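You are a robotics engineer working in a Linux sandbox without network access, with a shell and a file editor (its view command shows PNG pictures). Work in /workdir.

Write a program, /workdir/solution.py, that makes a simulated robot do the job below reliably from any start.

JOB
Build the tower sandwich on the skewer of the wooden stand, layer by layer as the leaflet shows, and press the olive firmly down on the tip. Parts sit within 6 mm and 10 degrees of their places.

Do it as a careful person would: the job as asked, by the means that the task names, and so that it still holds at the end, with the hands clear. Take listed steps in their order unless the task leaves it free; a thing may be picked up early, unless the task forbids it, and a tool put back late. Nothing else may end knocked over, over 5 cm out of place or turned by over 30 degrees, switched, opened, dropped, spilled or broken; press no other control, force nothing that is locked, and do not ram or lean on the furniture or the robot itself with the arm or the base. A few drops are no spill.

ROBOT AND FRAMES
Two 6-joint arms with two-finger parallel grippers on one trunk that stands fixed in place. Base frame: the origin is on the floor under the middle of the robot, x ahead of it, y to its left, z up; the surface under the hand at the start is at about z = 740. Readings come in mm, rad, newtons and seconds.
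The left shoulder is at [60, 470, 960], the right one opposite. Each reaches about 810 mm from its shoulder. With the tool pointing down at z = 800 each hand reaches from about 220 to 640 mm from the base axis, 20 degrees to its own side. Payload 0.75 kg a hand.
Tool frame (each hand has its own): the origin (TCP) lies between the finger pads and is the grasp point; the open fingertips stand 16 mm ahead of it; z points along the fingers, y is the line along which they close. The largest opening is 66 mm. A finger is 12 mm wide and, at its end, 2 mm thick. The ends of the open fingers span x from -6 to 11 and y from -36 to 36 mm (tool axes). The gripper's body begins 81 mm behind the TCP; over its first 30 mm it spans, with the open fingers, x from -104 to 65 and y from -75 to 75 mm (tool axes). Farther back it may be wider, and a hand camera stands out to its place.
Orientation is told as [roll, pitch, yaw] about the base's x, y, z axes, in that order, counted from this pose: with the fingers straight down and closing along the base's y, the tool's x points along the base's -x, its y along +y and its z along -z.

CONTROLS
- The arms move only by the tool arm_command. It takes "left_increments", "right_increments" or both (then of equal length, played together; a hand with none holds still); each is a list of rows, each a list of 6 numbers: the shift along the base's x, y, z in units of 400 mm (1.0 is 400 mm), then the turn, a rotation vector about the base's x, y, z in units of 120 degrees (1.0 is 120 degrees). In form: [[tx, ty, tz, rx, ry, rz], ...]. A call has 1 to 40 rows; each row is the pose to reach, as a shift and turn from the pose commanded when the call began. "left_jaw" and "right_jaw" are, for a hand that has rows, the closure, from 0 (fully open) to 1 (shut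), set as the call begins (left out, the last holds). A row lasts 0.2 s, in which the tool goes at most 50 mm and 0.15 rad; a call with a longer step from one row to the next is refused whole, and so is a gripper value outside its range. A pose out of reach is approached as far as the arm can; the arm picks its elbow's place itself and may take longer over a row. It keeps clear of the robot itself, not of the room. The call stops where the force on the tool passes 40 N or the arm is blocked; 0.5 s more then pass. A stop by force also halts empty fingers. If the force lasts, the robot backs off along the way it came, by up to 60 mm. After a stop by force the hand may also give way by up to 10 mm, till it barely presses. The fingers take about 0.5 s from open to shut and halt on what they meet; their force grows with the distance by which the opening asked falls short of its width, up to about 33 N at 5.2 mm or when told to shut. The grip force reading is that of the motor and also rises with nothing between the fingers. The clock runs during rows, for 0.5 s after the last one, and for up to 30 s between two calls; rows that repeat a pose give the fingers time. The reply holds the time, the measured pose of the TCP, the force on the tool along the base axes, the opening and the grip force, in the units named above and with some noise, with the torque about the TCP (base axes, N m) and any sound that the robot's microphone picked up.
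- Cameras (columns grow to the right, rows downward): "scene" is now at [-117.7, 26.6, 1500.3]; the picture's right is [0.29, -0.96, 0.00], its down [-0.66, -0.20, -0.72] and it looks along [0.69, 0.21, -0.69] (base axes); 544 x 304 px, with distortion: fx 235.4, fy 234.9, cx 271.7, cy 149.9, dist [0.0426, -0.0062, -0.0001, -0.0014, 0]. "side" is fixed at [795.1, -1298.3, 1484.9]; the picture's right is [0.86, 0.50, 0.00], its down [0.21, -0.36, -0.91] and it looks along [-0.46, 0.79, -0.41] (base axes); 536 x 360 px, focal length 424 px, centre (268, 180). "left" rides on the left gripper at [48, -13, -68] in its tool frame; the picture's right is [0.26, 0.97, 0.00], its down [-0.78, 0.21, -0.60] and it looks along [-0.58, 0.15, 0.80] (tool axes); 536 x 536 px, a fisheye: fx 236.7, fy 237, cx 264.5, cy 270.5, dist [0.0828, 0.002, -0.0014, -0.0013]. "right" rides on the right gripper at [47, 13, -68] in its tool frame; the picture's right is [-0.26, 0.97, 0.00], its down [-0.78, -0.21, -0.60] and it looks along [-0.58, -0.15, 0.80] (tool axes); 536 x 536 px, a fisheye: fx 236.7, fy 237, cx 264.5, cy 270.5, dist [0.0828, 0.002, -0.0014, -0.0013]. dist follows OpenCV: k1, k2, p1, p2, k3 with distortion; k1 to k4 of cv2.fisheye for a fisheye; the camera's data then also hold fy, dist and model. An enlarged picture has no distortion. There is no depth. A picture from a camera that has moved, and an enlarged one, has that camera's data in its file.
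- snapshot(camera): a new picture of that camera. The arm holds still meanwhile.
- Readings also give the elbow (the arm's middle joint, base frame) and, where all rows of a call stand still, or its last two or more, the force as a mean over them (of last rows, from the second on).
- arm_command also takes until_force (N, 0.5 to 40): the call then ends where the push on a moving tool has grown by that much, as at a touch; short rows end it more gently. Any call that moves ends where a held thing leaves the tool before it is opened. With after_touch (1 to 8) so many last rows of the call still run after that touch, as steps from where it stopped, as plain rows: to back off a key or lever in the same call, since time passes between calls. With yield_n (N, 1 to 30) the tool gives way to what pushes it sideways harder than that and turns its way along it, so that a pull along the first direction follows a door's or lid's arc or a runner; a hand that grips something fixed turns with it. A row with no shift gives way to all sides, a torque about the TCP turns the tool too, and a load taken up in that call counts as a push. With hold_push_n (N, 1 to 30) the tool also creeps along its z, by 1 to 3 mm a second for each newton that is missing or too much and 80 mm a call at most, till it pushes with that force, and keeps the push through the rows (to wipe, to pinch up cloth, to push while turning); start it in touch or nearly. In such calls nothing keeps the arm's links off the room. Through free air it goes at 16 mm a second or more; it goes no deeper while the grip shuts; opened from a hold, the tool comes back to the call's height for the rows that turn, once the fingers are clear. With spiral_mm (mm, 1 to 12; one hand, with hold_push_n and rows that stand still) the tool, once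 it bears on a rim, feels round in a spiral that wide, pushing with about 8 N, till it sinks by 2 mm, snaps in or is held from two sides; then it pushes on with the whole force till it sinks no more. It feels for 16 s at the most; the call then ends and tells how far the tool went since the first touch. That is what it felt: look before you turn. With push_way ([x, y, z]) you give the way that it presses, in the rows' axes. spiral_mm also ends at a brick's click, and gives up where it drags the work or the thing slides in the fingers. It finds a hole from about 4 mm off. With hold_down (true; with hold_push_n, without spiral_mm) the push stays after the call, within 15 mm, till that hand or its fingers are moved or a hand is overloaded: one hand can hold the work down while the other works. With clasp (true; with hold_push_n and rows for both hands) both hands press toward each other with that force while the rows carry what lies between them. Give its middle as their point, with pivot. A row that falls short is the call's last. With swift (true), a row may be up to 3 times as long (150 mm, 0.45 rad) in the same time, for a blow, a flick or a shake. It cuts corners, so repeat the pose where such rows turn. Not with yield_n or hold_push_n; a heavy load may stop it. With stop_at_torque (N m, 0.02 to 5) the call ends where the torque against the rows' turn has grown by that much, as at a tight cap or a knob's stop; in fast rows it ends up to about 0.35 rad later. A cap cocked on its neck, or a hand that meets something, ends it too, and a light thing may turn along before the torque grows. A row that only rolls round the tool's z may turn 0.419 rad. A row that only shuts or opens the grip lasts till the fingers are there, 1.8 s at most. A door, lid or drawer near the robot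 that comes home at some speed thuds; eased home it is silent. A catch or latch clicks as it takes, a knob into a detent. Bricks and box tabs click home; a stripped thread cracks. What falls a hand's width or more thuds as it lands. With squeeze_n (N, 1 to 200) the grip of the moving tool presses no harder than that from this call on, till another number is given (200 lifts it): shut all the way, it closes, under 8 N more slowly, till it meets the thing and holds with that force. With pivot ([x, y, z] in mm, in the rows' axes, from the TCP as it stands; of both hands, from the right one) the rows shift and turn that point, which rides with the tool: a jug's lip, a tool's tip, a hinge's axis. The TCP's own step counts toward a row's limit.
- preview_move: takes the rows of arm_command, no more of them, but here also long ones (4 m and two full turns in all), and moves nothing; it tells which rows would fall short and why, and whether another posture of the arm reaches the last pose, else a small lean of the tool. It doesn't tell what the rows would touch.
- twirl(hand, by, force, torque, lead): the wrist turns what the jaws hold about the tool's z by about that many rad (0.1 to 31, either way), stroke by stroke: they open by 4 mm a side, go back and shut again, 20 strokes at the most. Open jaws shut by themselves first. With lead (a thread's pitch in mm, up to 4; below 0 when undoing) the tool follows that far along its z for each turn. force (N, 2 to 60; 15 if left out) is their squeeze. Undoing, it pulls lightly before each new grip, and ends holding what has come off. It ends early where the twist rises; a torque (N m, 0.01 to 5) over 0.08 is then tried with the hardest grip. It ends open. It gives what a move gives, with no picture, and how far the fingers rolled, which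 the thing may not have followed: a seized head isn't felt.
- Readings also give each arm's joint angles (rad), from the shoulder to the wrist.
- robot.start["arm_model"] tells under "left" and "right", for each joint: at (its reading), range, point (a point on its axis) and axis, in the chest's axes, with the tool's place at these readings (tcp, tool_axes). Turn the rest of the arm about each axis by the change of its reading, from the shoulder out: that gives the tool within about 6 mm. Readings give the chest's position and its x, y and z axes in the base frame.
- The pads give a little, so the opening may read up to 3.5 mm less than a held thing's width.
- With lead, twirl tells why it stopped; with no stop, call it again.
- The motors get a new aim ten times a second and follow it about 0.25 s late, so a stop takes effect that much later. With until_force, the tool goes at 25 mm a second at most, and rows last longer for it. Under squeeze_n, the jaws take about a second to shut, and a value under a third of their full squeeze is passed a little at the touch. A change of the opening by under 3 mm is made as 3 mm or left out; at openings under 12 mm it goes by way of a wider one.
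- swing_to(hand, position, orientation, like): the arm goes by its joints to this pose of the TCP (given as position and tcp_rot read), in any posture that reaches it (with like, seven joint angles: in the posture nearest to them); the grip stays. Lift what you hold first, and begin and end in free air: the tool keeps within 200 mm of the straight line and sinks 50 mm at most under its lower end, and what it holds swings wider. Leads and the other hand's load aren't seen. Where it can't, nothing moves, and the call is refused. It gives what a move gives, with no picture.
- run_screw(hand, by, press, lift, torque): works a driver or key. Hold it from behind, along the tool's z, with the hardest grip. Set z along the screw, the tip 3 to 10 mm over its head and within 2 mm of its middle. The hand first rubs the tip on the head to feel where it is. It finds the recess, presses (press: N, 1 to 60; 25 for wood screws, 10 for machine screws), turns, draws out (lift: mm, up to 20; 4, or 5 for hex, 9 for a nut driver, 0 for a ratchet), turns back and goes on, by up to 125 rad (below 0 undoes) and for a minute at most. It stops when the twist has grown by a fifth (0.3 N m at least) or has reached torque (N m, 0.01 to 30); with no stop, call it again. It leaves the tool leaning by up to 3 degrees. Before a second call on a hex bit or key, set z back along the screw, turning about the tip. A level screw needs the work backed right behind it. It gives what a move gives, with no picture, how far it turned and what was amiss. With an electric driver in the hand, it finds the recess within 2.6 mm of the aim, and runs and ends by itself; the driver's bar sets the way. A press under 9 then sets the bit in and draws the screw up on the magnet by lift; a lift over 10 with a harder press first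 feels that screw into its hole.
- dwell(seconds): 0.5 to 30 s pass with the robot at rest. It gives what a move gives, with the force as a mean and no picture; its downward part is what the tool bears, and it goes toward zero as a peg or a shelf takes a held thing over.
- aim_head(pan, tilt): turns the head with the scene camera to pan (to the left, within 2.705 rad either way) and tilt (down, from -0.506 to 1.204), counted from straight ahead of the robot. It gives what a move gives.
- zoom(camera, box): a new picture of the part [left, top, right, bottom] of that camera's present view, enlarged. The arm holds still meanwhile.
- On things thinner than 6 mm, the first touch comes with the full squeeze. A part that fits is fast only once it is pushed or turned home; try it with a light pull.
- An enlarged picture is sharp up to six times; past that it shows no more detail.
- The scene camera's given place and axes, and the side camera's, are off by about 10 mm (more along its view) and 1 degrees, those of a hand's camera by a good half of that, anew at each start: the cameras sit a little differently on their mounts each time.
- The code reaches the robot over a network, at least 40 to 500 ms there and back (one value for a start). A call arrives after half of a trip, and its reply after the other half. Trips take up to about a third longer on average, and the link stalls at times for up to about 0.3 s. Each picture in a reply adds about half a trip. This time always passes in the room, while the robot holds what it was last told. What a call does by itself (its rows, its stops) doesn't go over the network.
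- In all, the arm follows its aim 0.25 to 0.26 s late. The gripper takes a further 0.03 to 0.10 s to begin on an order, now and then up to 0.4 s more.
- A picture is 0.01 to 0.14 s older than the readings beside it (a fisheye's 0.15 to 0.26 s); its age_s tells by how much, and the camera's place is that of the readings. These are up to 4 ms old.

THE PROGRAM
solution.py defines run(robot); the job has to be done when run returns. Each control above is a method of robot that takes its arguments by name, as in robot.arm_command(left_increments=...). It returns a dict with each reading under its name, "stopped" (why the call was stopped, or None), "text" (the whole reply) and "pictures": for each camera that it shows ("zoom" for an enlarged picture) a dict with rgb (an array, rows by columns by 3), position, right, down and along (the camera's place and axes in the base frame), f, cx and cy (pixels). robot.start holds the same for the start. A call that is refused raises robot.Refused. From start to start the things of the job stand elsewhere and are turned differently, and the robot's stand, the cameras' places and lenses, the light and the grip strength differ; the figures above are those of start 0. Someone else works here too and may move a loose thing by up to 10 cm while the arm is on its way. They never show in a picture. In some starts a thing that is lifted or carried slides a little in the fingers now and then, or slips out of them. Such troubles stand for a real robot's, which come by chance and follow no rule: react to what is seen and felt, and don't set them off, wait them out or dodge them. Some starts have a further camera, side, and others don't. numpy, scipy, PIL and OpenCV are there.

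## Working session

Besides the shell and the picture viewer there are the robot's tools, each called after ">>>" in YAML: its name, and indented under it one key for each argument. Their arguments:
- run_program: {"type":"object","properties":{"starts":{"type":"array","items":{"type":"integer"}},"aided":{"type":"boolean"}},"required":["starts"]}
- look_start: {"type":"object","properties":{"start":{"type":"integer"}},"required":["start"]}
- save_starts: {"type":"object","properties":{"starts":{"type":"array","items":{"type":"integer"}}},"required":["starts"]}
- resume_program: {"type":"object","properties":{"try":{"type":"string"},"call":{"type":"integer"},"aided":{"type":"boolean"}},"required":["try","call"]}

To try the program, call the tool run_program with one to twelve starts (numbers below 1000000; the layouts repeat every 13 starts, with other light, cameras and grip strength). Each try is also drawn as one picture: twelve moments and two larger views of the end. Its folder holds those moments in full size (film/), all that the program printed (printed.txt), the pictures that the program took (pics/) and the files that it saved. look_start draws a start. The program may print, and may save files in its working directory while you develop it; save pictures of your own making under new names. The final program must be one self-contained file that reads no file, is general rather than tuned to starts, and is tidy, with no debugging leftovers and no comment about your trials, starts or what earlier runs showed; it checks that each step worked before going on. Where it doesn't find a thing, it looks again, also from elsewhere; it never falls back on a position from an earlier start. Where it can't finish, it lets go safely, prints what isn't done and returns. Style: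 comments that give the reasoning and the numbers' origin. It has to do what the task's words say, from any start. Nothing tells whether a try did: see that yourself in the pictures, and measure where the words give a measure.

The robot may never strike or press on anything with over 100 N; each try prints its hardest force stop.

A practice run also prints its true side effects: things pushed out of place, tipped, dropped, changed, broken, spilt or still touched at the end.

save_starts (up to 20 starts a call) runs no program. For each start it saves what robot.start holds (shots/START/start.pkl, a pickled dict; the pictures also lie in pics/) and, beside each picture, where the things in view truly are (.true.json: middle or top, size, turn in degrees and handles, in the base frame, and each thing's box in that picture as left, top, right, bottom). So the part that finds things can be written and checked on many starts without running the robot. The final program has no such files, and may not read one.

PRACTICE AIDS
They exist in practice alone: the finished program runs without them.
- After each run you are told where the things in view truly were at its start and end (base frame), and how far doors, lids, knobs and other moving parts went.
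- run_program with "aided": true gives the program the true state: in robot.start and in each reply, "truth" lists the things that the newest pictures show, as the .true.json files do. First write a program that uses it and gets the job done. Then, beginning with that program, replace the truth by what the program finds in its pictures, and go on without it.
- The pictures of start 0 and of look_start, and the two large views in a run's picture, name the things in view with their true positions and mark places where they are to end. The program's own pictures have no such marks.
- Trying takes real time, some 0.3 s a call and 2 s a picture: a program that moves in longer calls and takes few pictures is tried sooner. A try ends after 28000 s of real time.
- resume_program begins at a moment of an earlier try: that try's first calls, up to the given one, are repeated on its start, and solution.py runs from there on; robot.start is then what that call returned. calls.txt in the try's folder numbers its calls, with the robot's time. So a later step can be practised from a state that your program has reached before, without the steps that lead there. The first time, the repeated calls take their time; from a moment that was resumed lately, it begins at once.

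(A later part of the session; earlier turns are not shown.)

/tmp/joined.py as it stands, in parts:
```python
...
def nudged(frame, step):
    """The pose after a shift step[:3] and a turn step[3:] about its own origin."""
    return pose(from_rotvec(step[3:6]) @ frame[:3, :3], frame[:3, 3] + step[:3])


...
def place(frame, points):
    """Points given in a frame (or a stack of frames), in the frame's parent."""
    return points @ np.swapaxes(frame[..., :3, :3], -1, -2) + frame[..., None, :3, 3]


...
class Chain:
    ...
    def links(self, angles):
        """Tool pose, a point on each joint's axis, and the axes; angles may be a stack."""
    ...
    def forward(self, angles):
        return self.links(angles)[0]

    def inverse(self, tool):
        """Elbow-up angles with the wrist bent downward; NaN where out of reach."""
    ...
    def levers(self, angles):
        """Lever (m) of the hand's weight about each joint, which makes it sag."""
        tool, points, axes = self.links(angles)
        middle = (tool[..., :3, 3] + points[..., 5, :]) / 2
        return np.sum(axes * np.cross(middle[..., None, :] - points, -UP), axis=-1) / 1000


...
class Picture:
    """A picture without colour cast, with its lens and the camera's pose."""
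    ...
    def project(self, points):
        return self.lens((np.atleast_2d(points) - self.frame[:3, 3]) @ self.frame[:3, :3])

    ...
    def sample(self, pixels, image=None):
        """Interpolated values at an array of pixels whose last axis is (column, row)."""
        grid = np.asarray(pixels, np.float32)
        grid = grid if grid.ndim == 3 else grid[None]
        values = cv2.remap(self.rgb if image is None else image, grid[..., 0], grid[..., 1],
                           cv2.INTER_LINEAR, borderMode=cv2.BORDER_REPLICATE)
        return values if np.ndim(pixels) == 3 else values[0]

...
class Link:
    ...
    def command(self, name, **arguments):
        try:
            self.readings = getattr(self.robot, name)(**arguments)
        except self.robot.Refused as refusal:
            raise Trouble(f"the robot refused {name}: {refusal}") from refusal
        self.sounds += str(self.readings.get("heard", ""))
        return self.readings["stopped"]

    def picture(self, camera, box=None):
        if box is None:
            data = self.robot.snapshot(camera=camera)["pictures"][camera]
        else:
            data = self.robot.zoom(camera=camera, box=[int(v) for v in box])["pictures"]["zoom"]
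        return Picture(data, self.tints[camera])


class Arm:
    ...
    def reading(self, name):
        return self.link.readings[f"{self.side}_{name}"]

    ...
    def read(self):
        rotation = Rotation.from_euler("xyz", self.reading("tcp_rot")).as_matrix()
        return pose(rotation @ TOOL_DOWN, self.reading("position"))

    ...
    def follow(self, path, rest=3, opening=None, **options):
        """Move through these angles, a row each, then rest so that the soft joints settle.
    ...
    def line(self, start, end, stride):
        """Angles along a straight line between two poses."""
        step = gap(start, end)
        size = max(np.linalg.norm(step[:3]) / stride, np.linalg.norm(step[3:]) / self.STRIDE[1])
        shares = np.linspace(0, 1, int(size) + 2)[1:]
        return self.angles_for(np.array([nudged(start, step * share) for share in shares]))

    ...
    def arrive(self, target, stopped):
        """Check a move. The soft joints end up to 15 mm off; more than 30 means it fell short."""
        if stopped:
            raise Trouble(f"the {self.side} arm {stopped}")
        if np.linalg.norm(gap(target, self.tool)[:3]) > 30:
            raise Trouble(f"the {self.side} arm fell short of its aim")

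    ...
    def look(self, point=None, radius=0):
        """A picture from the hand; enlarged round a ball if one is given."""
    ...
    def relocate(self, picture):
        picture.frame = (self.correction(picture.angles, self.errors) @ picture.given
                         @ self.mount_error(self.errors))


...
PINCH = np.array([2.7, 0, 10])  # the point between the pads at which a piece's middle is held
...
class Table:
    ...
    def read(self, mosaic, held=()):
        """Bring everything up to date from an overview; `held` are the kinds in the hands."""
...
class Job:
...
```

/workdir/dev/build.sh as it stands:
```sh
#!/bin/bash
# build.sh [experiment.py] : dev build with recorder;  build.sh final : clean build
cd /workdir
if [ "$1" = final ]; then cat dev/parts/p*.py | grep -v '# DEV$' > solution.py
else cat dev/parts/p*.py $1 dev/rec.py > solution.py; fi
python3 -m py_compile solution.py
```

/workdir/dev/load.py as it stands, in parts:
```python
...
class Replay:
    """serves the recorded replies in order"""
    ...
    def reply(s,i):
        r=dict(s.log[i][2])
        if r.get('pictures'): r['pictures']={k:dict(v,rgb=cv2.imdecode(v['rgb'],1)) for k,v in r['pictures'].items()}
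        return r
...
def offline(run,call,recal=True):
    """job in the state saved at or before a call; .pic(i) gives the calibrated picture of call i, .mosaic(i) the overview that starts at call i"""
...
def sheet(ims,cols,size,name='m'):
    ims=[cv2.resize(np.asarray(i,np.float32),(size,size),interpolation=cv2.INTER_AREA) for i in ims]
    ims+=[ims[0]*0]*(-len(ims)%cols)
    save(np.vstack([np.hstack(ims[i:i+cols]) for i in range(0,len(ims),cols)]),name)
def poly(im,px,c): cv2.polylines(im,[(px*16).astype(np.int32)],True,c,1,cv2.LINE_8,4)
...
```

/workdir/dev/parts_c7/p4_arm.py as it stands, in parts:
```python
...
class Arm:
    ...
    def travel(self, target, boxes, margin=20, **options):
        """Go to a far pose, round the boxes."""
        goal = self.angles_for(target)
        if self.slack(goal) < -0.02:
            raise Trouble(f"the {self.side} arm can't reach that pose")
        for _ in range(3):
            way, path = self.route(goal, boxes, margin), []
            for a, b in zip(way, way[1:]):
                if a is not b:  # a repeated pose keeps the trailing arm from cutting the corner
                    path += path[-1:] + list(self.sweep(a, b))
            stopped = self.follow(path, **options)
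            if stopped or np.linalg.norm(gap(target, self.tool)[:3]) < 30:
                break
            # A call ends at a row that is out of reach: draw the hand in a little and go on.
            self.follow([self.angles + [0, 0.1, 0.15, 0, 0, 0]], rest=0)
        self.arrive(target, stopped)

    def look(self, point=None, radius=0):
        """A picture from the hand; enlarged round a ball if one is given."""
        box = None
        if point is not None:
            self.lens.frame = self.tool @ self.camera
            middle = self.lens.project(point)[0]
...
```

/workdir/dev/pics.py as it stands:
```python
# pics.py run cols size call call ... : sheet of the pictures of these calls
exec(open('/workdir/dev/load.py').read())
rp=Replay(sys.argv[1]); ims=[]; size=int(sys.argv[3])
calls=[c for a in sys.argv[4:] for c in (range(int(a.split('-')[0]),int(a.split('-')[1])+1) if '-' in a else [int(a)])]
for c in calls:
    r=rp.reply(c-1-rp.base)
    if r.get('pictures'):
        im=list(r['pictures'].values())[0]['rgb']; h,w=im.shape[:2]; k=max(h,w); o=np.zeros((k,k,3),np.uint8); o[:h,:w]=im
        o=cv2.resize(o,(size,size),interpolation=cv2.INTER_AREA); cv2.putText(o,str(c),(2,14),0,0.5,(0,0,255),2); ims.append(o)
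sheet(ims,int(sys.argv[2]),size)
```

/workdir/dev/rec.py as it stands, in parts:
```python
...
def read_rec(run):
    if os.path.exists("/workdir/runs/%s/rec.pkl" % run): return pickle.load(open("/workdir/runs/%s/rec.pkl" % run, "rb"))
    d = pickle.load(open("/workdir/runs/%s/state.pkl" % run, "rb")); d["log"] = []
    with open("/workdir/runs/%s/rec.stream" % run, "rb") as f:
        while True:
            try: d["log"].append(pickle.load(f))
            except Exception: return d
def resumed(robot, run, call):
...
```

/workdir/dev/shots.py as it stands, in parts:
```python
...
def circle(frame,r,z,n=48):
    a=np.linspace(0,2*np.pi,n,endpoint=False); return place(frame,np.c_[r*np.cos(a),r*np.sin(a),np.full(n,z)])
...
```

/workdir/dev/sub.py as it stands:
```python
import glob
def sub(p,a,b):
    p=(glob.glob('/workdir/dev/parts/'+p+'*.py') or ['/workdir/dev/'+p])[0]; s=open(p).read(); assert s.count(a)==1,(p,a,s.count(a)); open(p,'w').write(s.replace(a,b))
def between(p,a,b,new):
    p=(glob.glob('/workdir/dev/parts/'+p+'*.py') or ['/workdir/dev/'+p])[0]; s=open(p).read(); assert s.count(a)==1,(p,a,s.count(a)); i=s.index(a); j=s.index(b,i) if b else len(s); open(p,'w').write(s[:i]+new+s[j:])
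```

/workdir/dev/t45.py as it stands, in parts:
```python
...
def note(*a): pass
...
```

```bash
cd /workdir; cat > dev/t53.py <<'EOF'
# table of all moves: aim angles, read angles, joint torques before and after
exec(open('/workdir/dev/load.py').read())
data=[]
for path in sorted(sum((glob.glob('/workdir/runs/'+a+'*') for a in sys.argv[1:]),[])):
    run=path.split('/')[-1]; rp=Replay(run); job=Job(rp)
    def torque(arm):
        tool,points,axes=arm.chain.links(arm.angles)
        F,M=np.array(arm.reading('force')),np.array(arm.reading('moment'))
        return np.sum(axes*(M+np.cross((tool[:3,3]-points)/1000,F)),axis=1)
    aims=[a.read for a in job.arms]; good=[True,True]
    for c,(name,kw,r) in enumerate(rp.log):
        if name!='arm_command': continue
        i=int('right_increments' in kw); arm=job.arms[i]
        q0,t0,a0=arm.angles,torque(arm),arm.chain.inverse(aims[i])
        rows=np.array(kw[arm.side+'_increments'])*([400]*3+[np.radians(120)]*3)
        pa=arm.chain.inverse(np.array([nudged(aims[i],x) for x in rows]))
        aims[i]=nudged(aims[i],rows[-1]); job.link.readings=r
        if r['stopped']: aims[i]=arm.read
        if any('out of reach' in k for k in r): good[i]=False
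        if good[i] and not r['stopped']:
            data.append(dict(run=run,call=c+1,arm=i,q0=q0,t0=t0,a0=a0,q1=arm.angles,t1=torque(arm),a1=arm.chain.inverse(aims[i]),pa=pa,lever=arm.chain.levers(arm.angles),lever0=arm.chain.levers(q0),n=len(rows)))
    del rp,job
pickle.dump(data,open('/tmp/moves.pkl','wb')); print(len(data))
EOF
python3 dev/t53.py 025 026 027; cat > dev/t54.py <<'EOF'
import pickle,numpy as np
np.set_printoptions(precision=2,suppress=True,linewidth=200)
D=pickle.load(open('/tmp/moves.pkl','rb'))
for run in sorted({d['run'] for d in D})[::2]:
  for arm in (0,1):
    d=[x for x in D if x['run']==run and x['arm']==arm and np.isfinite(x['a1']).all()]
    if len(d)<40: continue
    off=np.array([x['a1']-x['q1'] for x in d])*1000; t=np.array([x['t1'] for x in d]); lev=np.array([x['lever'] for x in d]); s=''
    for j in range(6):
        A=np.c_[t[:,j],lev[:,j],np.ones(len(d))]; c=np.linalg.lstsq(A,off[:,j],rcond=None)[0]
        s+=' | %5.1f %5.1f %5.1f sd %4.1f>%3.1f t%.2f'%(*c,off[:,j].std(),(off[:,j]-A@c).std(),np.percentile(abs(t[:,j]),90)) if j<3 or j==4 else ''
    print(run[-8:],arm,s)
EOF
python3 dev/t54.py
```

```text
9368
start206 0  |  -0.4   0.0   1.3 sd  9.1>9.1 t1.93 |  -5.6 -34.4 -13.5 sd 28.7>26.5 t3.14 |  -2.3 360.4 -80.1 sd 32.1>21.4 t4.90 |  -0.6 -807.4 -24.3 sd 33.9>25.9 t3.26
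start206 1  |   0.0   0.0   1.2 sd  7.2>7.2 t1.77 |  -6.5 -39.1  -6.1 sd 23.3>20.7 t2.61 |  -2.8 209.7 -53.3 sd 20.7>14.2 t4.06 |   0.4 -400.2 -17.3 sd 21.9>17.4 t3.45
_start37 0  |  -0.7   0.0  -2.2 sd  8.3>8.3 t2.08 |  -7.1 -66.0 -21.1 sd 31.2>27.6 t2.91 |  -2.8 367.3 -72.4 sd 31.4>19.7 t4.70 |   0.7 -862.3 -35.8 sd 33.7>24.4 t3.65
_start37 1  |  -0.1   0.0  -1.0 sd  5.0>5.0 t1.83 |  -5.4 -54.2 -11.3 sd 24.2>22.1 t2.70 |  -2.4 300.8 -73.7 sd 25.5>15.9 t4.14 |  -0.7 -558.0 -17.5 sd 24.5>16.9 t3.61
_start44 0  |  -0.6   0.0   2.0 sd  8.3>8.3 t1.65 |  -7.4  17.4   4.4 sd 23.2>18.6 t2.80 |  -2.1 201.4 -51.0 sd 22.9>19.0 t3.76 |  -1.2 -406.2 -11.4 sd 24.6>22.1 t2.93
_start44 1  |  -0.0   0.0   0.3 sd  7.5>7.5 t1.49 |  -5.9 -45.4 -12.2 sd 24.3>21.6 t2.94 |  -2.1 232.5 -51.3 sd 26.1>19.0 t3.70 |  -2.0 -539.0 -18.3 sd 30.9>20.9 t2.89
_start52 0  |  -0.6   0.0  -1.7 sd  9.2>9.2 t1.75 |  -7.0  10.1  13.9 sd 25.7>20.9 t2.98 |  -3.5 287.0 -74.9 sd 26.4>20.4 t4.03 |   0.1 -594.8 -23.6 sd 28.0>23.5 t3.21
_start52 1  |  -0.3   0.0   2.4 sd  6.6>6.6 t1.83 |  -7.6   8.7  11.4 sd 21.4>17.3 t2.69 |  -2.3 239.9 -59.0 sd 18.5>12.5 t3.94 |  -1.6 -382.7 -16.9 sd 19.5>15.9 t3.28
start302 0  |  -0.4   0.0   1.0 sd  8.9>8.9 t1.76 |  -6.2  -0.3   2.6 sd 22.1>18.9 t2.92 |  -1.9 201.9 -55.1 sd 22.6>18.0 t4.25 |  -0.8 -310.1  -7.0 sd 23.1>21.6 t2.94
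start302 1  |  -0.5   0.0  -0.4 sd  6.2>6.2 t1.71 |  -7.4 -38.3 -10.2 sd 23.1>18.9 t2.79 |  -2.5 136.3 -30.6 sd 19.9>15.2 t3.87 |  -1.0 -369.3 -13.6 sd 24.1>17.9 t3.04
start304 0  |  -0.5   0.0   1.5 sd  8.1>8.0 t1.59 |  -7.6  29.7  11.0 sd 22.4>17.5 t2.77 |  -2.3 213.3 -54.2 sd 22.2>17.8 t3.78 |  -0.6 -417.4 -13.2 sd 24.0>21.0 t2.80
start304 1  |  -0.2   0.0   0.6 sd  7.3>7.3 t1.58 |  -6.5 -27.9  -5.5 sd 20.7>17.3 t2.91 |  -2.5 144.3 -37.6 sd 18.7>14.1 t3.34 |  -1.2 -306.9 -12.4 sd 20.1>15.5 t2.89
start306 0  |  -0.4   0.0  -1.0 sd  9.2>9.2 t1.78 |  -7.3 -34.4  -9.2 sd 26.4>23.0 t2.89 |  -3.8 181.7 -45.0 sd 25.4>17.7 t4.03 |   2.0 -462.0 -16.8 sd 27.0>22.6 t3.22
start306 1  |  -0.2   0.0  -1.7 sd  7.5>7.5 t2.07 |  -4.9 -50.3 -12.0 sd 24.3>21.0 t3.59 |  -2.1 183.6 -41.5 sd 22.6>16.6 t5.09 |  -1.3 -411.9 -15.8 sd 25.1>18.9 t4.00
start308 0  |  -0.5   0.0  -1.0 sd  8.3>8.2 t1.67 |  -6.6  -3.7  11.2 sd 21.8>17.6 t3.02 |  -2.8 248.8 -60.4 sd 21.0>14.9 t3.97 |  -0.5 -477.9 -27.5 sd 21.7>17.9 t2.85
start308 1  |  -0.3   0.0  -0.5 sd  7.5>7.5 t1.52 |  -7.5  25.7  11.9 sd 21.4>15.6 t3.03 |  -2.6  48.3 -13.5 sd 21.7>20.5 t3.97 |  -1.0 -210.7 -10.9 sd 25.1>24.2 t2.91
start310 0  |  -0.2   0.0  -2.4 sd  9.9>9.9 t2.08 |  -6.4 -36.8 -13.4 sd 26.2>23.2 t3.02 |  -2.5 258.1 -61.7 sd 25.9>17.5 t4.71 |  -0.5 -657.4 -22.5 sd 29.7>23.8 t3.26
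start310 1  |   0.0   0.0   0.2 sd  5.9>5.9 t1.67 |  -6.4 -60.4 -14.6 sd 24.6>21.4 t3.03 |  -1.7 303.5 -75.7 sd 24.2>14.1 t3.89 |  -1.2 -559.7 -18.1 sd 24.8>16.1 t3.32
start312 0  |  -0.3   0.0  -0.3 sd  5.7>5.7 t1.95 |  -7.2 -16.2   9.9 sd 23.8>19.7 t2.98 |  -2.5 287.3 -63.2 sd 21.3>15.4 t3.92 |  -0.8 -563.0 -20.7 sd 24.1>19.3 t3.14
start312 1  |  -2.5   0.0  -5.7 sd 15.8>15.5 t1.95 |  -6.5  69.8  36.2 sd 25.1>21.7 t2.66 |  -4.4 200.2 -45.8 sd 26.0>19.8 t4.03 |   1.6 -270.7 -14.0 sd 22.3>20.1 t3.28
start315 0  |  -0.6   0.0   0.9 sd  7.0>7.0 t2.08 |  -5.6 -32.4  -6.8 sd 25.1>22.7 t2.84 |  -2.5 320.3 -71.9 sd 26.9>16.8 t4.24 |  -0.1 -566.7 -22.6 sd 27.4>22.7 t3.14
start315 1  |  -0.6   0.0  -1.7 sd  7.3>7.3 t1.68 |  -7.8 -61.4 -19.1 sd 25.4>20.8 t2.93 |  -2.0 200.9 -44.4 sd 23.9>17.1 t3.98 |  -1.0 -435.6 -16.5 sd 27.6>20.4 t3.36
```

```bash
cd /workdir; cat > dev/t54.py <<'EOF'
import pickle,numpy as np,cv2
np.set_printoptions(precision=2,suppress=True,linewidth=200)
D=pickle.load(open('/tmp/moves.pkl','rb'))
D=[x for x in D if np.isfinite(x['a1']).all() and np.isfinite(x['a0']).all() and np.abs(x['q1']-x['q0']).max()<0.3]
print(len(D))
do=np.array([(x['a1']-x['q1'])-(x['a0']-x['q0']) for x in D])*1000; dt=np.array([x['t1']-x['t0'] for x in D]); t1=np.array([x['t1'] for x in D])
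for j in range(6):
    c=np.linalg.lstsq(dt[:,[j]],do[:,j],rcond=None)[0]; call=np.linalg.lstsq(dt,do[:,j],rcond=None)[0]
    print(j,c,'sd %.1f > %.1f > %.1f'%(do[:,j].std(),(do[:,j]-dt[:,[j]]@c).std(),(do[:,j]-dt@call).std()),call,np.percentile(t1[:,j],[1,10,50,90,99]))
im=np.full((440,1320,3),255,np.uint8)
for j in range(3):
    for a,b in zip(dt[:,j],do[:,j]): cv2.circle(im,(int(220+440*j+np.clip(a*22,-215,215)),int(220-np.clip(b*3,-215,215))),1,(200,0,0),-1)
    cv2.line(im,(220+440*j,0),(220+440*j,440),(0,0,0)); 
cv2.line(im,(0,220),(1320,220),(0,0,0)); cv2.imwrite('dev/out/m.png',im)
EOF
python3 dev/t54.py
```

```text
6344
0 [-0.25] sd 3.3 > 3.3 > 3.1 [-0.72  0.13  0.31 -1.86 -0.55  2.73] [-2.56 -1.46 -0.06  1.32  2.37]
1 [-5.57] sd 19.5 > 16.0 > 7.1 [-0.56 -6.98 -0.91 -0.43 -5.33  0.41] [-3.88 -1.78  0.71  2.81  5.47]
2 [-1.82] sd 9.4 > 7.2 > 6.8 [-0.07 -1.9  -3.52 -0.53  1.86 -2.56] [-5.09 -3.47 -1.57  3.26  4.87]
3 [-1.09] sd 8.8 > 8.8 > 8.7 [ -0.05   0.28  -0.1   -1.15   0.43 -16.38] [-1.32 -0.56  0.01  0.56  0.95]
4 [-0.01] sd 6.1 > 6.1 > 6.0 [ 0.54  0.47  1.12  0.24 -1.41 -0.74] [-4.11 -2.72 -0.15  2.38  3.83]
5 [1.61] sd 9.2 > 9.2 > 9.2 [-0.38 -0.29 -0.06 -1.21 -0.27  1.46] [-0.1  -0.06  0.    0.06  0.1 ]
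```

```bash
cd /workdir; sed -i 's/return np.sum(axes\*(M+np.cross((tool\[:3,3\]-points)\/1000,F)),axis=1)/return np.r_[np.sum(axes*np.cross((tool[:3,3]-points)\/1000,F),axis=1),np.sum(axes*M,axis=1),np.sum(axes*np.cross((points[4]-points)\/1000,F),axis=1)[:3],F]/' dev/t53.py; python3 dev/t53.py 025 026 027; cat > dev/t54.py <<'EOF'
import pickle,numpy as np,cv2
np.set_printoptions(precision=2,suppress=True,linewidth=200)
D=pickle.load(open('/tmp/moves.pkl','rb'))
D=[x for x in D if np.isfinite(x['a1']).all() and np.isfinite(x['a0']).all() and np.abs(x['q1']-x['q0']).max()<0.3]
do=np.array([(x['a1']-x['q1'])-(x['a0']-x['q0']) for x in D])*1000; dt=np.array([x['t1']-x['t0'] for x in D]); t1=np.array([x['t1'] for x in D])
for j in range(3):
  for name,cols in (('tcp',[j]),('wrist',[12+j]),('tcp6',list(range(6))),('all',list(range(12)))):
    c=np.linalg.lstsq(dt[:,cols],do[:,j],rcond=None)[0]
    print(j,name,'sd %.1f > %.1f'%(do[:,j].std(),(do[:,j]-dt[:,cols]@c).std()),c)
print(np.percentile(t1,[1,10,50,90,99],axis=0))
im=np.full((440,1320,3),255,np.uint8)
c=np.linalg.lstsq(dt[:,:12],do[:,1],rcond=None)[0]
for j,xs in enumerate((dt[:,1],dt[:,13],-dt[:,:12]@c/7)):
    for a,b in zip(xs,do[:,1]): cv2.circle(im,(int(220+440*j+np.clip(a*22,-215,215)),int(220-np.clip(b*3,-215,215))),1,(200,0,0),-1)
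    cv2.line(im,(220+440*j,0),(220+440*j,440),(0,0,0)); 
cv2.line(im,(0,220),(1320,220),(0,0,0)); cv2.imwrite('dev/out/m.png',im)
EOF
python3 dev/t54.py
```

```text
9368
0 tcp sd 3.3 > 3.3 [-0.28]
0 wrist sd 3.3 > 2.9 [-3.04]
0 tcp6 sd 3.3 > 3.1 [-0.82  0.13  0.38 -2.13 -0.63  0.  ]
0 all sd 3.3 > 3.0 [-0.65  0.09  0.32 -2.   -0.5  -0.    3.73  0.07 -0.07  6.45  0.44 -2.2 ]
1 tcp sd 19.5 > 16.2 [-5.12]
1 wrist sd 19.5 > 6.9 [-7.54]
1 tcp6 sd 19.5 > 7.1 [-0.53 -6.86 -0.58 -0.43 -5.76  0.  ]
1 all sd 19.5 > 7.1 [-0.56 -6.96 -0.64 -0.43 -5.68 -0.   -1.31 -1.6   1.6  -0.86 -1.72 -0.48]
2 tcp sd 9.4 > 7.4 [-1.73]
2 wrist sd 9.4 > 7.8 [-3.36]
2 tcp6 sd 9.4 > 6.7 [-0.04 -2.17 -4.12 -0.36  2.65 -0.  ]
2 all sd 9.4 > 6.6 [-0.12 -1.79 -3.97 -0.44  2.4  -0.    0.11  0.8  -0.8  -1.74 -2.29 -0.14]
[[ -2.76  -4.09  -5.28  -1.33  -4.39  -0.    -0.31  -0.38  -0.36  -0.14  -0.4   -0.1   -0.86  -4.24  -3.13 -15.4  -18.56  -8.8 ]
 [ -1.4   -1.96  -3.41  -0.59  -2.54  -0.    -0.24  -0.31  -0.26  -0.1   -0.34  -0.06  -0.5   -3.44  -1.82  -9.4   -9.8   -6.9 ]
 [ -0.08   0.82  -1.65   0.01  -0.32   0.     0.01  -0.16   0.16   0.02   0.27   0.    -0.03   1.66  -0.75   0.9   -0.3    4.1 ]
 [  1.29   3.07   3.21   0.59   2.26   0.     0.24   0.26   0.31   0.1    0.37   0.06   0.48   2.44   1.53   9.5    9.6    5.9 ]
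 [  2.43   5.48   5.     0.97   3.8    0.     0.31   0.36   0.38   0.14   0.42   0.1    0.86   4.58   2.28  15.56  19.7   10.8 ]]
```

View /workdir/dev/out/m.png

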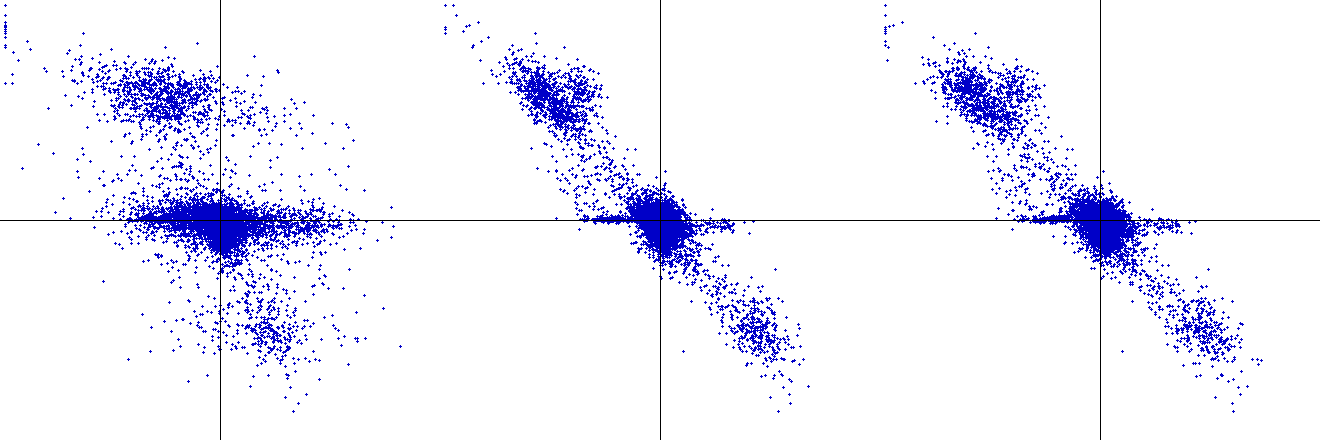

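```bash
cd /workdir; cat > dev/t55.py <<'EOF'
import pickle,numpy as np,cv2
np.set_printoptions(precision=1,suppress=True,linewidth=200)
D=pickle.load(open('/tmp/moves.pkl','rb')); I={(x['run'],x['call']):x for x in D}
for run,c in (('025_start37',691),('027_start315',505),('026_start301',644),('025_start41',634),('026_start302',601),('025_start206',680),('027_start310',554),('026_start303',335)):
    print(run,c)
    for k in (c-1,c+1,c+3):
        x=I.get((run,k))
        if x is None: continue
        pa=np.vstack([x['a0'],x['pa']])
        print('   ',k,'n',x['n'],'aim steps',np.diff(pa[:,1])[-9:]*1000,'| daim %.0f dq %.0f'%((x['a1']-x['a0'])[1]*1000,(x['q1']-x['q0'])[1]*1000),'tau %.1f > %.1f'%(x['t0'][13],x['t1'][13]),'elbow daim %.0f dq %.0f'%((x['a1']-x['a0'])[2]*1000,(x['q1']-x['q0'])[2]*1000))
EOF
python3 dev/t55.py
```

```text
025_start37 691
    690 n 16 aim steps [0.1 0.1 0.1 0.1 0.2 0.2 0.  0.  0. ] | daim 1 dq -19 tau 1.2 > 1.6 elbow daim -290 dq -332
    692 n 7 aim steps [  0.5  -0.5 -15.8 -23.1  -5.   -6.3   0. ] | daim -50 dq -48 tau 1.6 > 2.4 elbow daim 37 dq 33
    694 n 5 aim steps [48.8 17.8  0.   0.   0. ] | daim 67 dq 22 tau 2.4 > -3.9 elbow daim 54 dq 45
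027_start315 505
    504 n 21 aim steps [-0.9 -1.2 -1.4 -1.7 -1.9 -2.2  0.   0.   0. ] | daim 88 dq 88 tau -3.3 > 2.0 elbow daim -717 dq -754
    506 n 6 aim steps [-54.9 -23.5 -25.5 -27.6 -29.9   0. ] | daim -161 dq -159 tau 2.0 > 2.9 elbow daim -171 dq -166
    508 n 5 aim steps [40.6 10.4  0.   0.   0. ] | daim 51 dq 3 tau 2.9 > -4.4 elbow daim 32 dq 13
026_start301 644
    643 n 24 aim steps [0.8 0.8 0.8 0.8 0.8 0.8 0.  0.  0. ] | daim 13 dq -8 tau 0.2 > 0.9 elbow daim -381 dq -431
    645 n 7 aim steps [10.5  9.4  8.   6.6  5.2  3.8  0. ] | daim 43 dq 11 tau 0.9 > -2.7 elbow daim 121 dq 124
    647 n 5 aim steps [13.2 13.1  0.   0.   0. ] | daim 26 dq 27 tau -2.7 > -3.2 elbow daim 25 dq 21
025_start41 634
    633 n 24 aim steps [0.9 1.  1.  1.  1.  1.  0.  0.  0. ] | daim 15 dq -14 tau 1.4 > 1.5 elbow daim -380 dq -429
    635 n 7 aim steps [10.7  9.6  8.2  6.8  5.4  4.   0. ] | daim 45 dq 12 tau 1.5 > -3.1 elbow daim 124 dq 125
    637 n 5 aim steps [15.4 15.2  0.   0.   0. ] | daim 31 dq 34 tau -3.1 > -2.9 elbow daim 33 dq 32
026_start302 601
    600 n 22 aim steps [0.9 0.9 0.9 0.9 0.9 0.9 0.  0.  0. ] | daim 15 dq -2 tau 0.7 > 1.2 elbow daim -404 dq -439
    602 n 6 aim steps [-81.5 -51.1 -53.9 -57.7 -63.    0. ] | daim -307 dq -299 tau 1.2 > 1.5 elbow daim -439 dq -433
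    604 n 4 aim steps [47.  0.  0.  0.] | daim 47 dq -2 tau 1.5 > -3.2 elbow daim 38 dq 18
025_start206 680
    679 n 17 aim steps [0.8 0.8 0.8 0.8 0.8 0.8 0.  0.  0. ] | daim 11 dq 4 tau -1.8 > -0.3 elbow daim -290 dq -312
    681 n 6 aim steps [-35.7  -5.6  -7.5  -9.4 -11.3   0. ] | daim -70 dq -53 tau -0.3 > 1.9 elbow daim -37 dq -35
    683 n 4 aim steps [45.9  0.   0.   0. ] | daim 46 dq 7 tau 1.9 > -3.6 elbow daim 53 dq 53
027_start310 554
    553 n 14 aim steps [2.1 2.2 2.3 2.4 2.5 2.6 0.  0.  0. ] | daim 23 dq 6 tau -1.9 > -1.9 elbow daim -105 dq -145
    555 n 6 aim steps [9.2 7.  4.8 2.6 0.5 0. ] | daim 24 dq 10 tau -1.9 > -3.6 elbow daim 78 dq 72
    557 n 4 aim steps [20.4  0.   0.   0. ] | daim 20 dq 23 tau -3.6 > -3.0 elbow daim 53 dq 55
026_start303 335
    334 n 18 aim steps [1.5 1.3 1.1 0.9 0.7 0.4 0.  0.  0. ] | daim 126 dq 114 tau -3.5 > 0.6 elbow daim -616 dq -652
    336 n 6 aim steps [-38.8  -8.5 -10.2 -11.9 -13.6   0. ] | daim -83 dq -59 tau 0.6 > 2.5 elbow daim -51 dq -35
    338 n 4 aim steps [37.2  0.   0.   0. ] | daim 37 dq -0 tau 2.5 > -3.0 elbow daim 34 dq 19
```

```bash
cd /workdir; cat > dev/t56.py <<'EOF'
# per move: my lead before and after, shoulder torque, planned and real change of the joints
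exec(open('/workdir/dev/load.py').read())
data=[]
for path in sorted(sum((glob.glob('/workdir/runs/'+a+'*') for a in sys.argv[1:]),[])):
    run=path.split('/')[-1]; rp=Replay(run); job=Job(rp)
    def torque(arm,name='force'):
        tool,points,axes=arm.chain.links(arm.angles)
        return np.sum(axes*np.cross((points[4]-points)/1000,np.array(arm.reading(name))),axis=1)[:3]
    last=[None,None]
    for c,(name,kw,r) in enumerate(rp.log):
        if name!='arm_command':
            if name in('dwell','aim_head'): job.link.readings=r
            continue
        i=int('right_increments' in kw); arm=job.arms[i]
        q0,t0,L0=arm.angles,torque(arm),arm.lead.copy()
        rows=np.array(kw[arm.side+'_increments'])*([400]*3+[np.radians(120)]*3)
        start=arm.chain.forward(q0+L0)
        pa=np.vstack([q0+L0,arm.chain.inverse(np.array([nudged(start,x) for x in rows]))])
        L=L0.copy()
        for s in np.nan_to_num(np.diff(pa,axis=0)): L=np.clip(L+s*10/11,-arm.FRICTION,arm.FRICTION)
        arm.lead=L; job.link.readings=r
        rest=int(np.sum(np.all(np.abs(rows-rows[-1])<1e-9,axis=1)))-1
        d=dict(run=run,call=c+1,arm=i,q0=q0,q1=arm.angles,t0=t0,t1=torque(arm),L0=L0,L1=L,pa=pa,rest=rest,prev=last[i],jaw=any('jaw' in k for k in kw),z=arm.read[2,3]-arm.chain.forward(pa[-1]-L)[2,3])
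        last[i]=dict(rest=rest,n=len(rows),jaw=d['jaw'],far=np.abs(arm.angles-q0).max(),still=np.abs(rows).max()<1e-9)
        if not r['stopped'] and not any('out of reach' in k for k in r) and np.isfinite(pa).all() and len(rows)<40 and (d['prev'] is None or d['prev']['n']<40): data.append(d)
    del rp,job
pickle.dump(data,open('/tmp/moves2.pkl','wb')); print(len(data))
EOF
python3 dev/t56.py 025 026 027; cat > dev/t57.py <<'EOF'
import pickle,numpy as np,cv2
np.set_printoptions(precision=1,suppress=True,linewidth=200)
D=pickle.load(open('/tmp/moves2.pkl','rb'))
S=[]
for x in D:
    dq=(x['q1']-x['q0'])[1]; st=np.diff(x['pa'][:,1])
    if x['prev'] is None or np.abs(x['q1']-x['q0']).max()>0.45 or abs(dq)<0.008 or (st*np.sign(dq)).min()<-1e-4: continue
    # the lead it must have had, if it ends at the band's edge (half band 20 mrad)
    true=np.sign(dq)*0.020-(st.sum()-dq)
    S.append((true*1000,x['L0'][1]*1000,x['t0'][1],x['prev']['far'],x['prev']['rest'],x['prev']['still'],np.sign(dq)))
S=np.array(S); print(len(S))
im=np.full((440,1320,3),255,np.uint8)
for j,m in enumerate((S[:,1]>8,abs(S[:,1])<=8,S[:,1]<-8)):
    for s in S[m]: cv2.circle(im,(int(220+440*j+np.clip(s[2]*35,-215,215)),int(220-np.clip(s[0]*4,-215,215))),1,(0,0,220) if s[3]>0.3 else (0,160,0) if s[5] else (200,0,0),-1)
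    cv2.line(im,(220+440*j,0),(220+440*j,440),(0,0,0)); 
cv2.line(im,(0,220),(1320,220),(0,0,0)); cv2.imwrite('dev/out/m.png',im)
P=[0.1,1,5,25,50,75,95,99,99.9]
for name,est in (('mine',S[:,1]),('tau',np.clip(-(S[:,2]+0.3)*7,-16,16)),('tau0',np.clip(-(S[:,2])*7,-16,16)),('min',np.minimum(S[:,1],np.clip(-(S[:,2]+0.3)*7,-16,16))),('min0',np.minimum(S[:,1],np.clip(-(S[:,2])*7,-16,16)))):
    e=S[:,0]-est; print(name,np.percentile(e,P),'sd %.1f'%e.std())
EOF
python3 dev/t57.py
```

```text
9373
4145
mine [-31.  -20.2 -12.9  -6.1  -2.6   1.2   8.6  15.6  24.9] sd 6.7
tau [-31.7 -26.4 -18.5  -7.7  -3.8   0.5  10.   16.1  23.6] sd 8.1
tau0 [-33.8 -28.2 -20.2  -9.4  -5.2  -0.6   8.8  14.3  21.5] sd 8.3
min [-30.5 -19.7 -12.4  -5.9  -2.4   1.6  10.9  17.1  25.6] sd 7.1
min0 [-30.5 -19.7 -12.4  -5.9  -2.5   1.6   9.9  16.6  24.9] sd 6.9
```

View /workdir/dev/out/m.png

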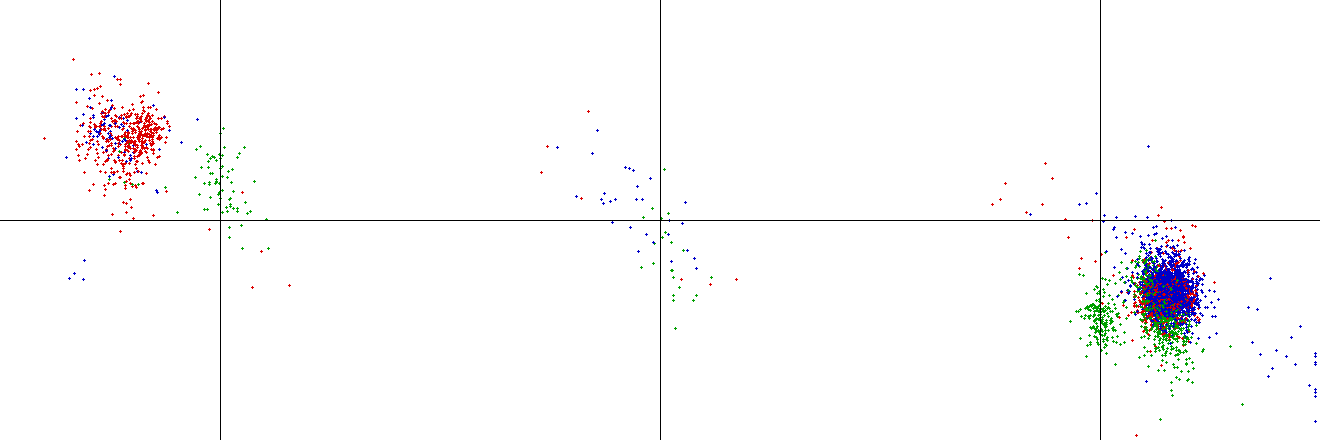

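```bash
cd /workdir; cat >> dev/t57.py <<'EOF'
print('after travels'); R=S[(S[:,3]>0.3)&(S[:,5]==0)]; print(len(R))
P=[0,0.3,1,5,25,50,75,95,99,99.7,100]
print('mine',np.percentile(R[:,0]-R[:,1],P))
for k in (7,9,12):
  for o in (0,0.4):
    est=np.clip(-(R[:,2]+o)*k,-16,16); e=R[:,0]-est; print(k,o,np.percentile(e,P),'sd %.1f'%e.std())
for r in R[np.argsort(R[:,0]-np.clip(-(R[:,2])*9,-16,16))[:8]]: print(r)
EOF
python3 dev/t57.py | tail -18
```

```text
min0 [-30.5 -19.7 -12.4  -5.9  -2.5   1.6   9.9  16.6  24.9] sd 6.9
after travels
1137
mine [-49.  -22.7 -15.5  -9.6  -4.6  -0.6   4.8  11.4  19.2  24.7  30.2]
7 0 [-57.8 -21.9 -18.  -14.1  -7.4  -2.7   4.6  11.4  16.1  19.7  24.1] sd 8.2
7 0.4 [-55.  -19.6 -15.4 -11.8  -5.5  -1.3   6.1  13.6  17.7  20.5  24.1] sd 8.0
9 0 [-55.7 -20.1 -16.2 -12.1  -5.5  -1.4   4.5  10.7  16.3  19.1  24.1] sd 7.3
9 0.4 [-52.1 -17.6 -14.2 -10.   -4.8  -0.9   4.8  11.3  16.8  19.5  24.1] sd 7.0
12 0 [-52.6 -19.  -15.4 -10.4  -4.8  -1.    4.6  10.6  16.5  19.2  24.1] sd 6.9
12 0.4 [-49.  -16.3 -14.2  -9.7  -4.6  -0.8   4.6  10.8  16.8  19.2  24.1] sd 6.7
[-65.  -16.    1.    1.8   3.    0.    1. ]
[-30.2 -16.    0.9   1.    3.    0.    1. ]
[-36.5 -16.    1.7   0.8   3.    0.    1. ]
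[-20.8 -16.    0.1   0.8   3.    0.    1. ]
[-32.8 -16.    1.4   1.3   3.    0.    1. ]
[-24.4 -16.    0.6   0.7   3.    0.   -1. ]
[-3.  16.  -2.9  1.   3.   0.  -1. ]
[-31.7 -16.    1.6   1.1   3.    0.   -1. ]
```

```bash
cd /workdir; cat > /tmp/e3.py <<'EOF'
exec(open('dev/sub.py').read())
sub('p4', '''            self.follow([self.angles + [0, 0.1, 0.15, 0, 0, 0]], rest=0)
        self.arrive(target, stopped)
''', '''            self.follow([self.angles + [0, 0.1, 0.15, 0, 0, 0]], rest=0)
        self.arrive(target, stopped)
        # The sag has changed on the way, so the shoulder may now be at either side of its friction.
        # Its torque tells which: about -3 N m when it was last driven up, and 2 N m when down.
        _, joints, axes = self.chain.links(self.angles)
        torque = axes[1] @ np.cross(joints[4] - joints[1], self.reading("force")) / 1000
        self.lead[1] = self.FRICTION[1] * np.interp(torque, (-2, 1), (1, -1))
''')
EOF
python3 /tmp/e3.py; cat > dev/exp_twist.py <<'EOF'


def run(robot):
    job = resumed(robot, "027_start315", 514)
    log = read_rec("027_start315")["log"]
    arm = job.arms[1]
    scene = log[492][1]
    def both():
        arm.look(np.r_[job.table.stand, 878], 42)
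        wide = Picture(job.link.robot.snapshot(camera="scene")["pictures"]["scene"], job.link.tints["scene"])
        px = wide.project([*job.table.stand, 880])[0]
        job.link.picture("scene", np.r_[px - [32, 20], px + [32, 20]])
    for c in (515, 516, 517, 518):
        job.link.command("arm_command", **log[c - 1][1])
        note(c, place(arm.tool, PINCH[None])[0])
        both()
EOF
dev/build.sh dev/exp_twist.py
```

```text
(no output)
```

>>> resume_program:
  try: "027_start315"
  call: 514

```text
start 315: the program ran to its end; ended at 888 s after 16 calls; force stops 0; side effects: none; picture: runs/028_start315/film.png
truly, at the start (base frame, mm): wooden skewer stand middle [450.0, 90.0, 874.0], turned -90.0 degrees; large toast square middle [577.0, 337.0, 758.0], turned 77.0 degrees; chicken patty middle [538.0, 217.0, 758.0], turned 110.0 degrees; cheddar square middle [417.0, -122.0, 756.0], turned 20.0 degrees; tomato round middle [627.0, -171.0, 754.0], turned 88.0 degrees; large toast square middle [507.0, 513.0, 758.0], turned -66.0 degrees; omelette square middle [392.0, 294.0, 757.0], turned 59.0 degrees; sausage round middle [454.0, -263.0, 757.0], turned -123.0 degrees; tomato round middle [554.0, -218.0, 756.0], turned 115.0 degrees; medium toast square middle [306.0, 376.0, 758.0], turned -171.0 degrees; cheddar square middle [542.0, -80.0, 756.0], turned 158.0 degrees; sausage round middle [322.0, -225.0, 757.0], turned 102.0 degrees; cucumber round middle [374.0, -305.0, 756.0], turned 81.0 degrees; medium toast square middle [475.0, 351.0, 758.0], turned -28.0 degrees; cucumber round middle [387.0, -240.0, 756.0], turned -82.0 degrees; small toast square middle [336.0, 115.0, 758.0], turned 12.0 degrees
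truly, at the end (base frame, mm): wooden skewer stand middle [450.0, 90.0, 874.0], turned -90.0 degrees; large toast square middle [450.0, 90.0, 821.0], turned -89.0 degrees; chicken patty middle [449.0, 91.0, 791.0], turned 82.0 degrees; cheddar square middle [449.0, 90.0, 874.0], turned -87.0 degrees; tomato round middle [449.0, 89.0, 853.0], turned 160.0 degrees; large toast square middle [449.0, 91.0, 778.0], turned 0.0 degrees; omelette square middle [449.0, 90.0, 833.0], turned -180.0 degrees; sausage round middle [450.0, 91.0, 843.0], turned 153.0 degrees; tomato round middle [449.0, 91.0, 811.0], turned 68.0 degrees; medium toast square middle [306.0, 376.0, 758.0], turned -171.0 degrees; cheddar square middle [448.0, 91.0, 802.0], turned 0.0 degrees; sausage round middle [448.0, 90.0, 883.0], turned -160.0 degrees; cucumber round middle [374.0, -305.0, 756.0], turned 81.0 degrees; medium toast square middle [450.0, 89.0, 863.0], turned 4.0 degrees; cucumber round middle [387.0, -240.0, 756.0], turned -82.0 degrees; small toast square middle [336.0, 115.0, 758.0], turned 12.0 degrees
real 20 s {'arm_command': 9, 'zoom': 7, 'snapshot': 3} cpu 2 MB 413
```

```bash
cd /workdir; cat runs/028_start315/log.txt; python3 dev/pics.py 028_start315 4 330 516 520 524 528 518 522 526 530
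```

```text
 515 515 [448.78  92.07 897.75]
 519 516 [448.66  94.02 889.47]
 523 517 [448.76  94.52 889.25]
 527 518 [422.05  75.71 914.15]
```

View /workdir/dev/out/m.png

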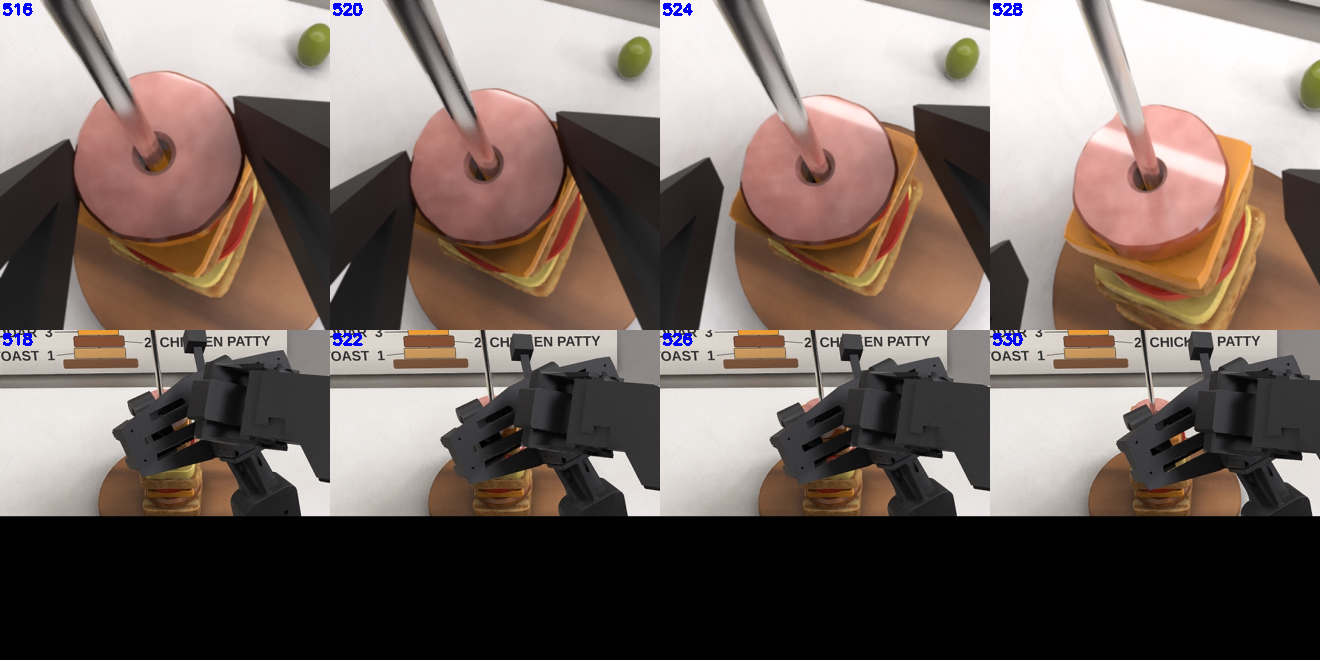

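```bash
cd /workdir; cat > dev/t58.py <<'EOF'
exec(open('/workdir/dev/load.py').read())
job=offline('027_start315',500); rp=Replay('028_start315'); arm=job.arms[1]; ims=[]
for c in (516,520,524,528):
    job.link.readings=rp.reply(c-2-rp.base)
    P=Picture(rp.reply(c-1-rp.base)['pictures']['zoom'],job.link.tints['right']); P.angles=arm.angles; arm.relocate(P)
    s=np.linspace(-32,32,640); X,Y=np.meshgrid(s,s)
    pts=np.stack([job.table.stand[0]-Y,job.table.stand[1]-X,0*X+878.5],-1)
    im=P.sample(P.project(pts.reshape(-1,3)).reshape(640,640,2))*1.4
    poly(im,np.array([[100,100],[540,100],[540,540],[100,540]]),(0,0,255)); ims.append(im)
sheet(ims,2,640)
EOF
python3 dev/t58.py
```

```text
(no output)
```

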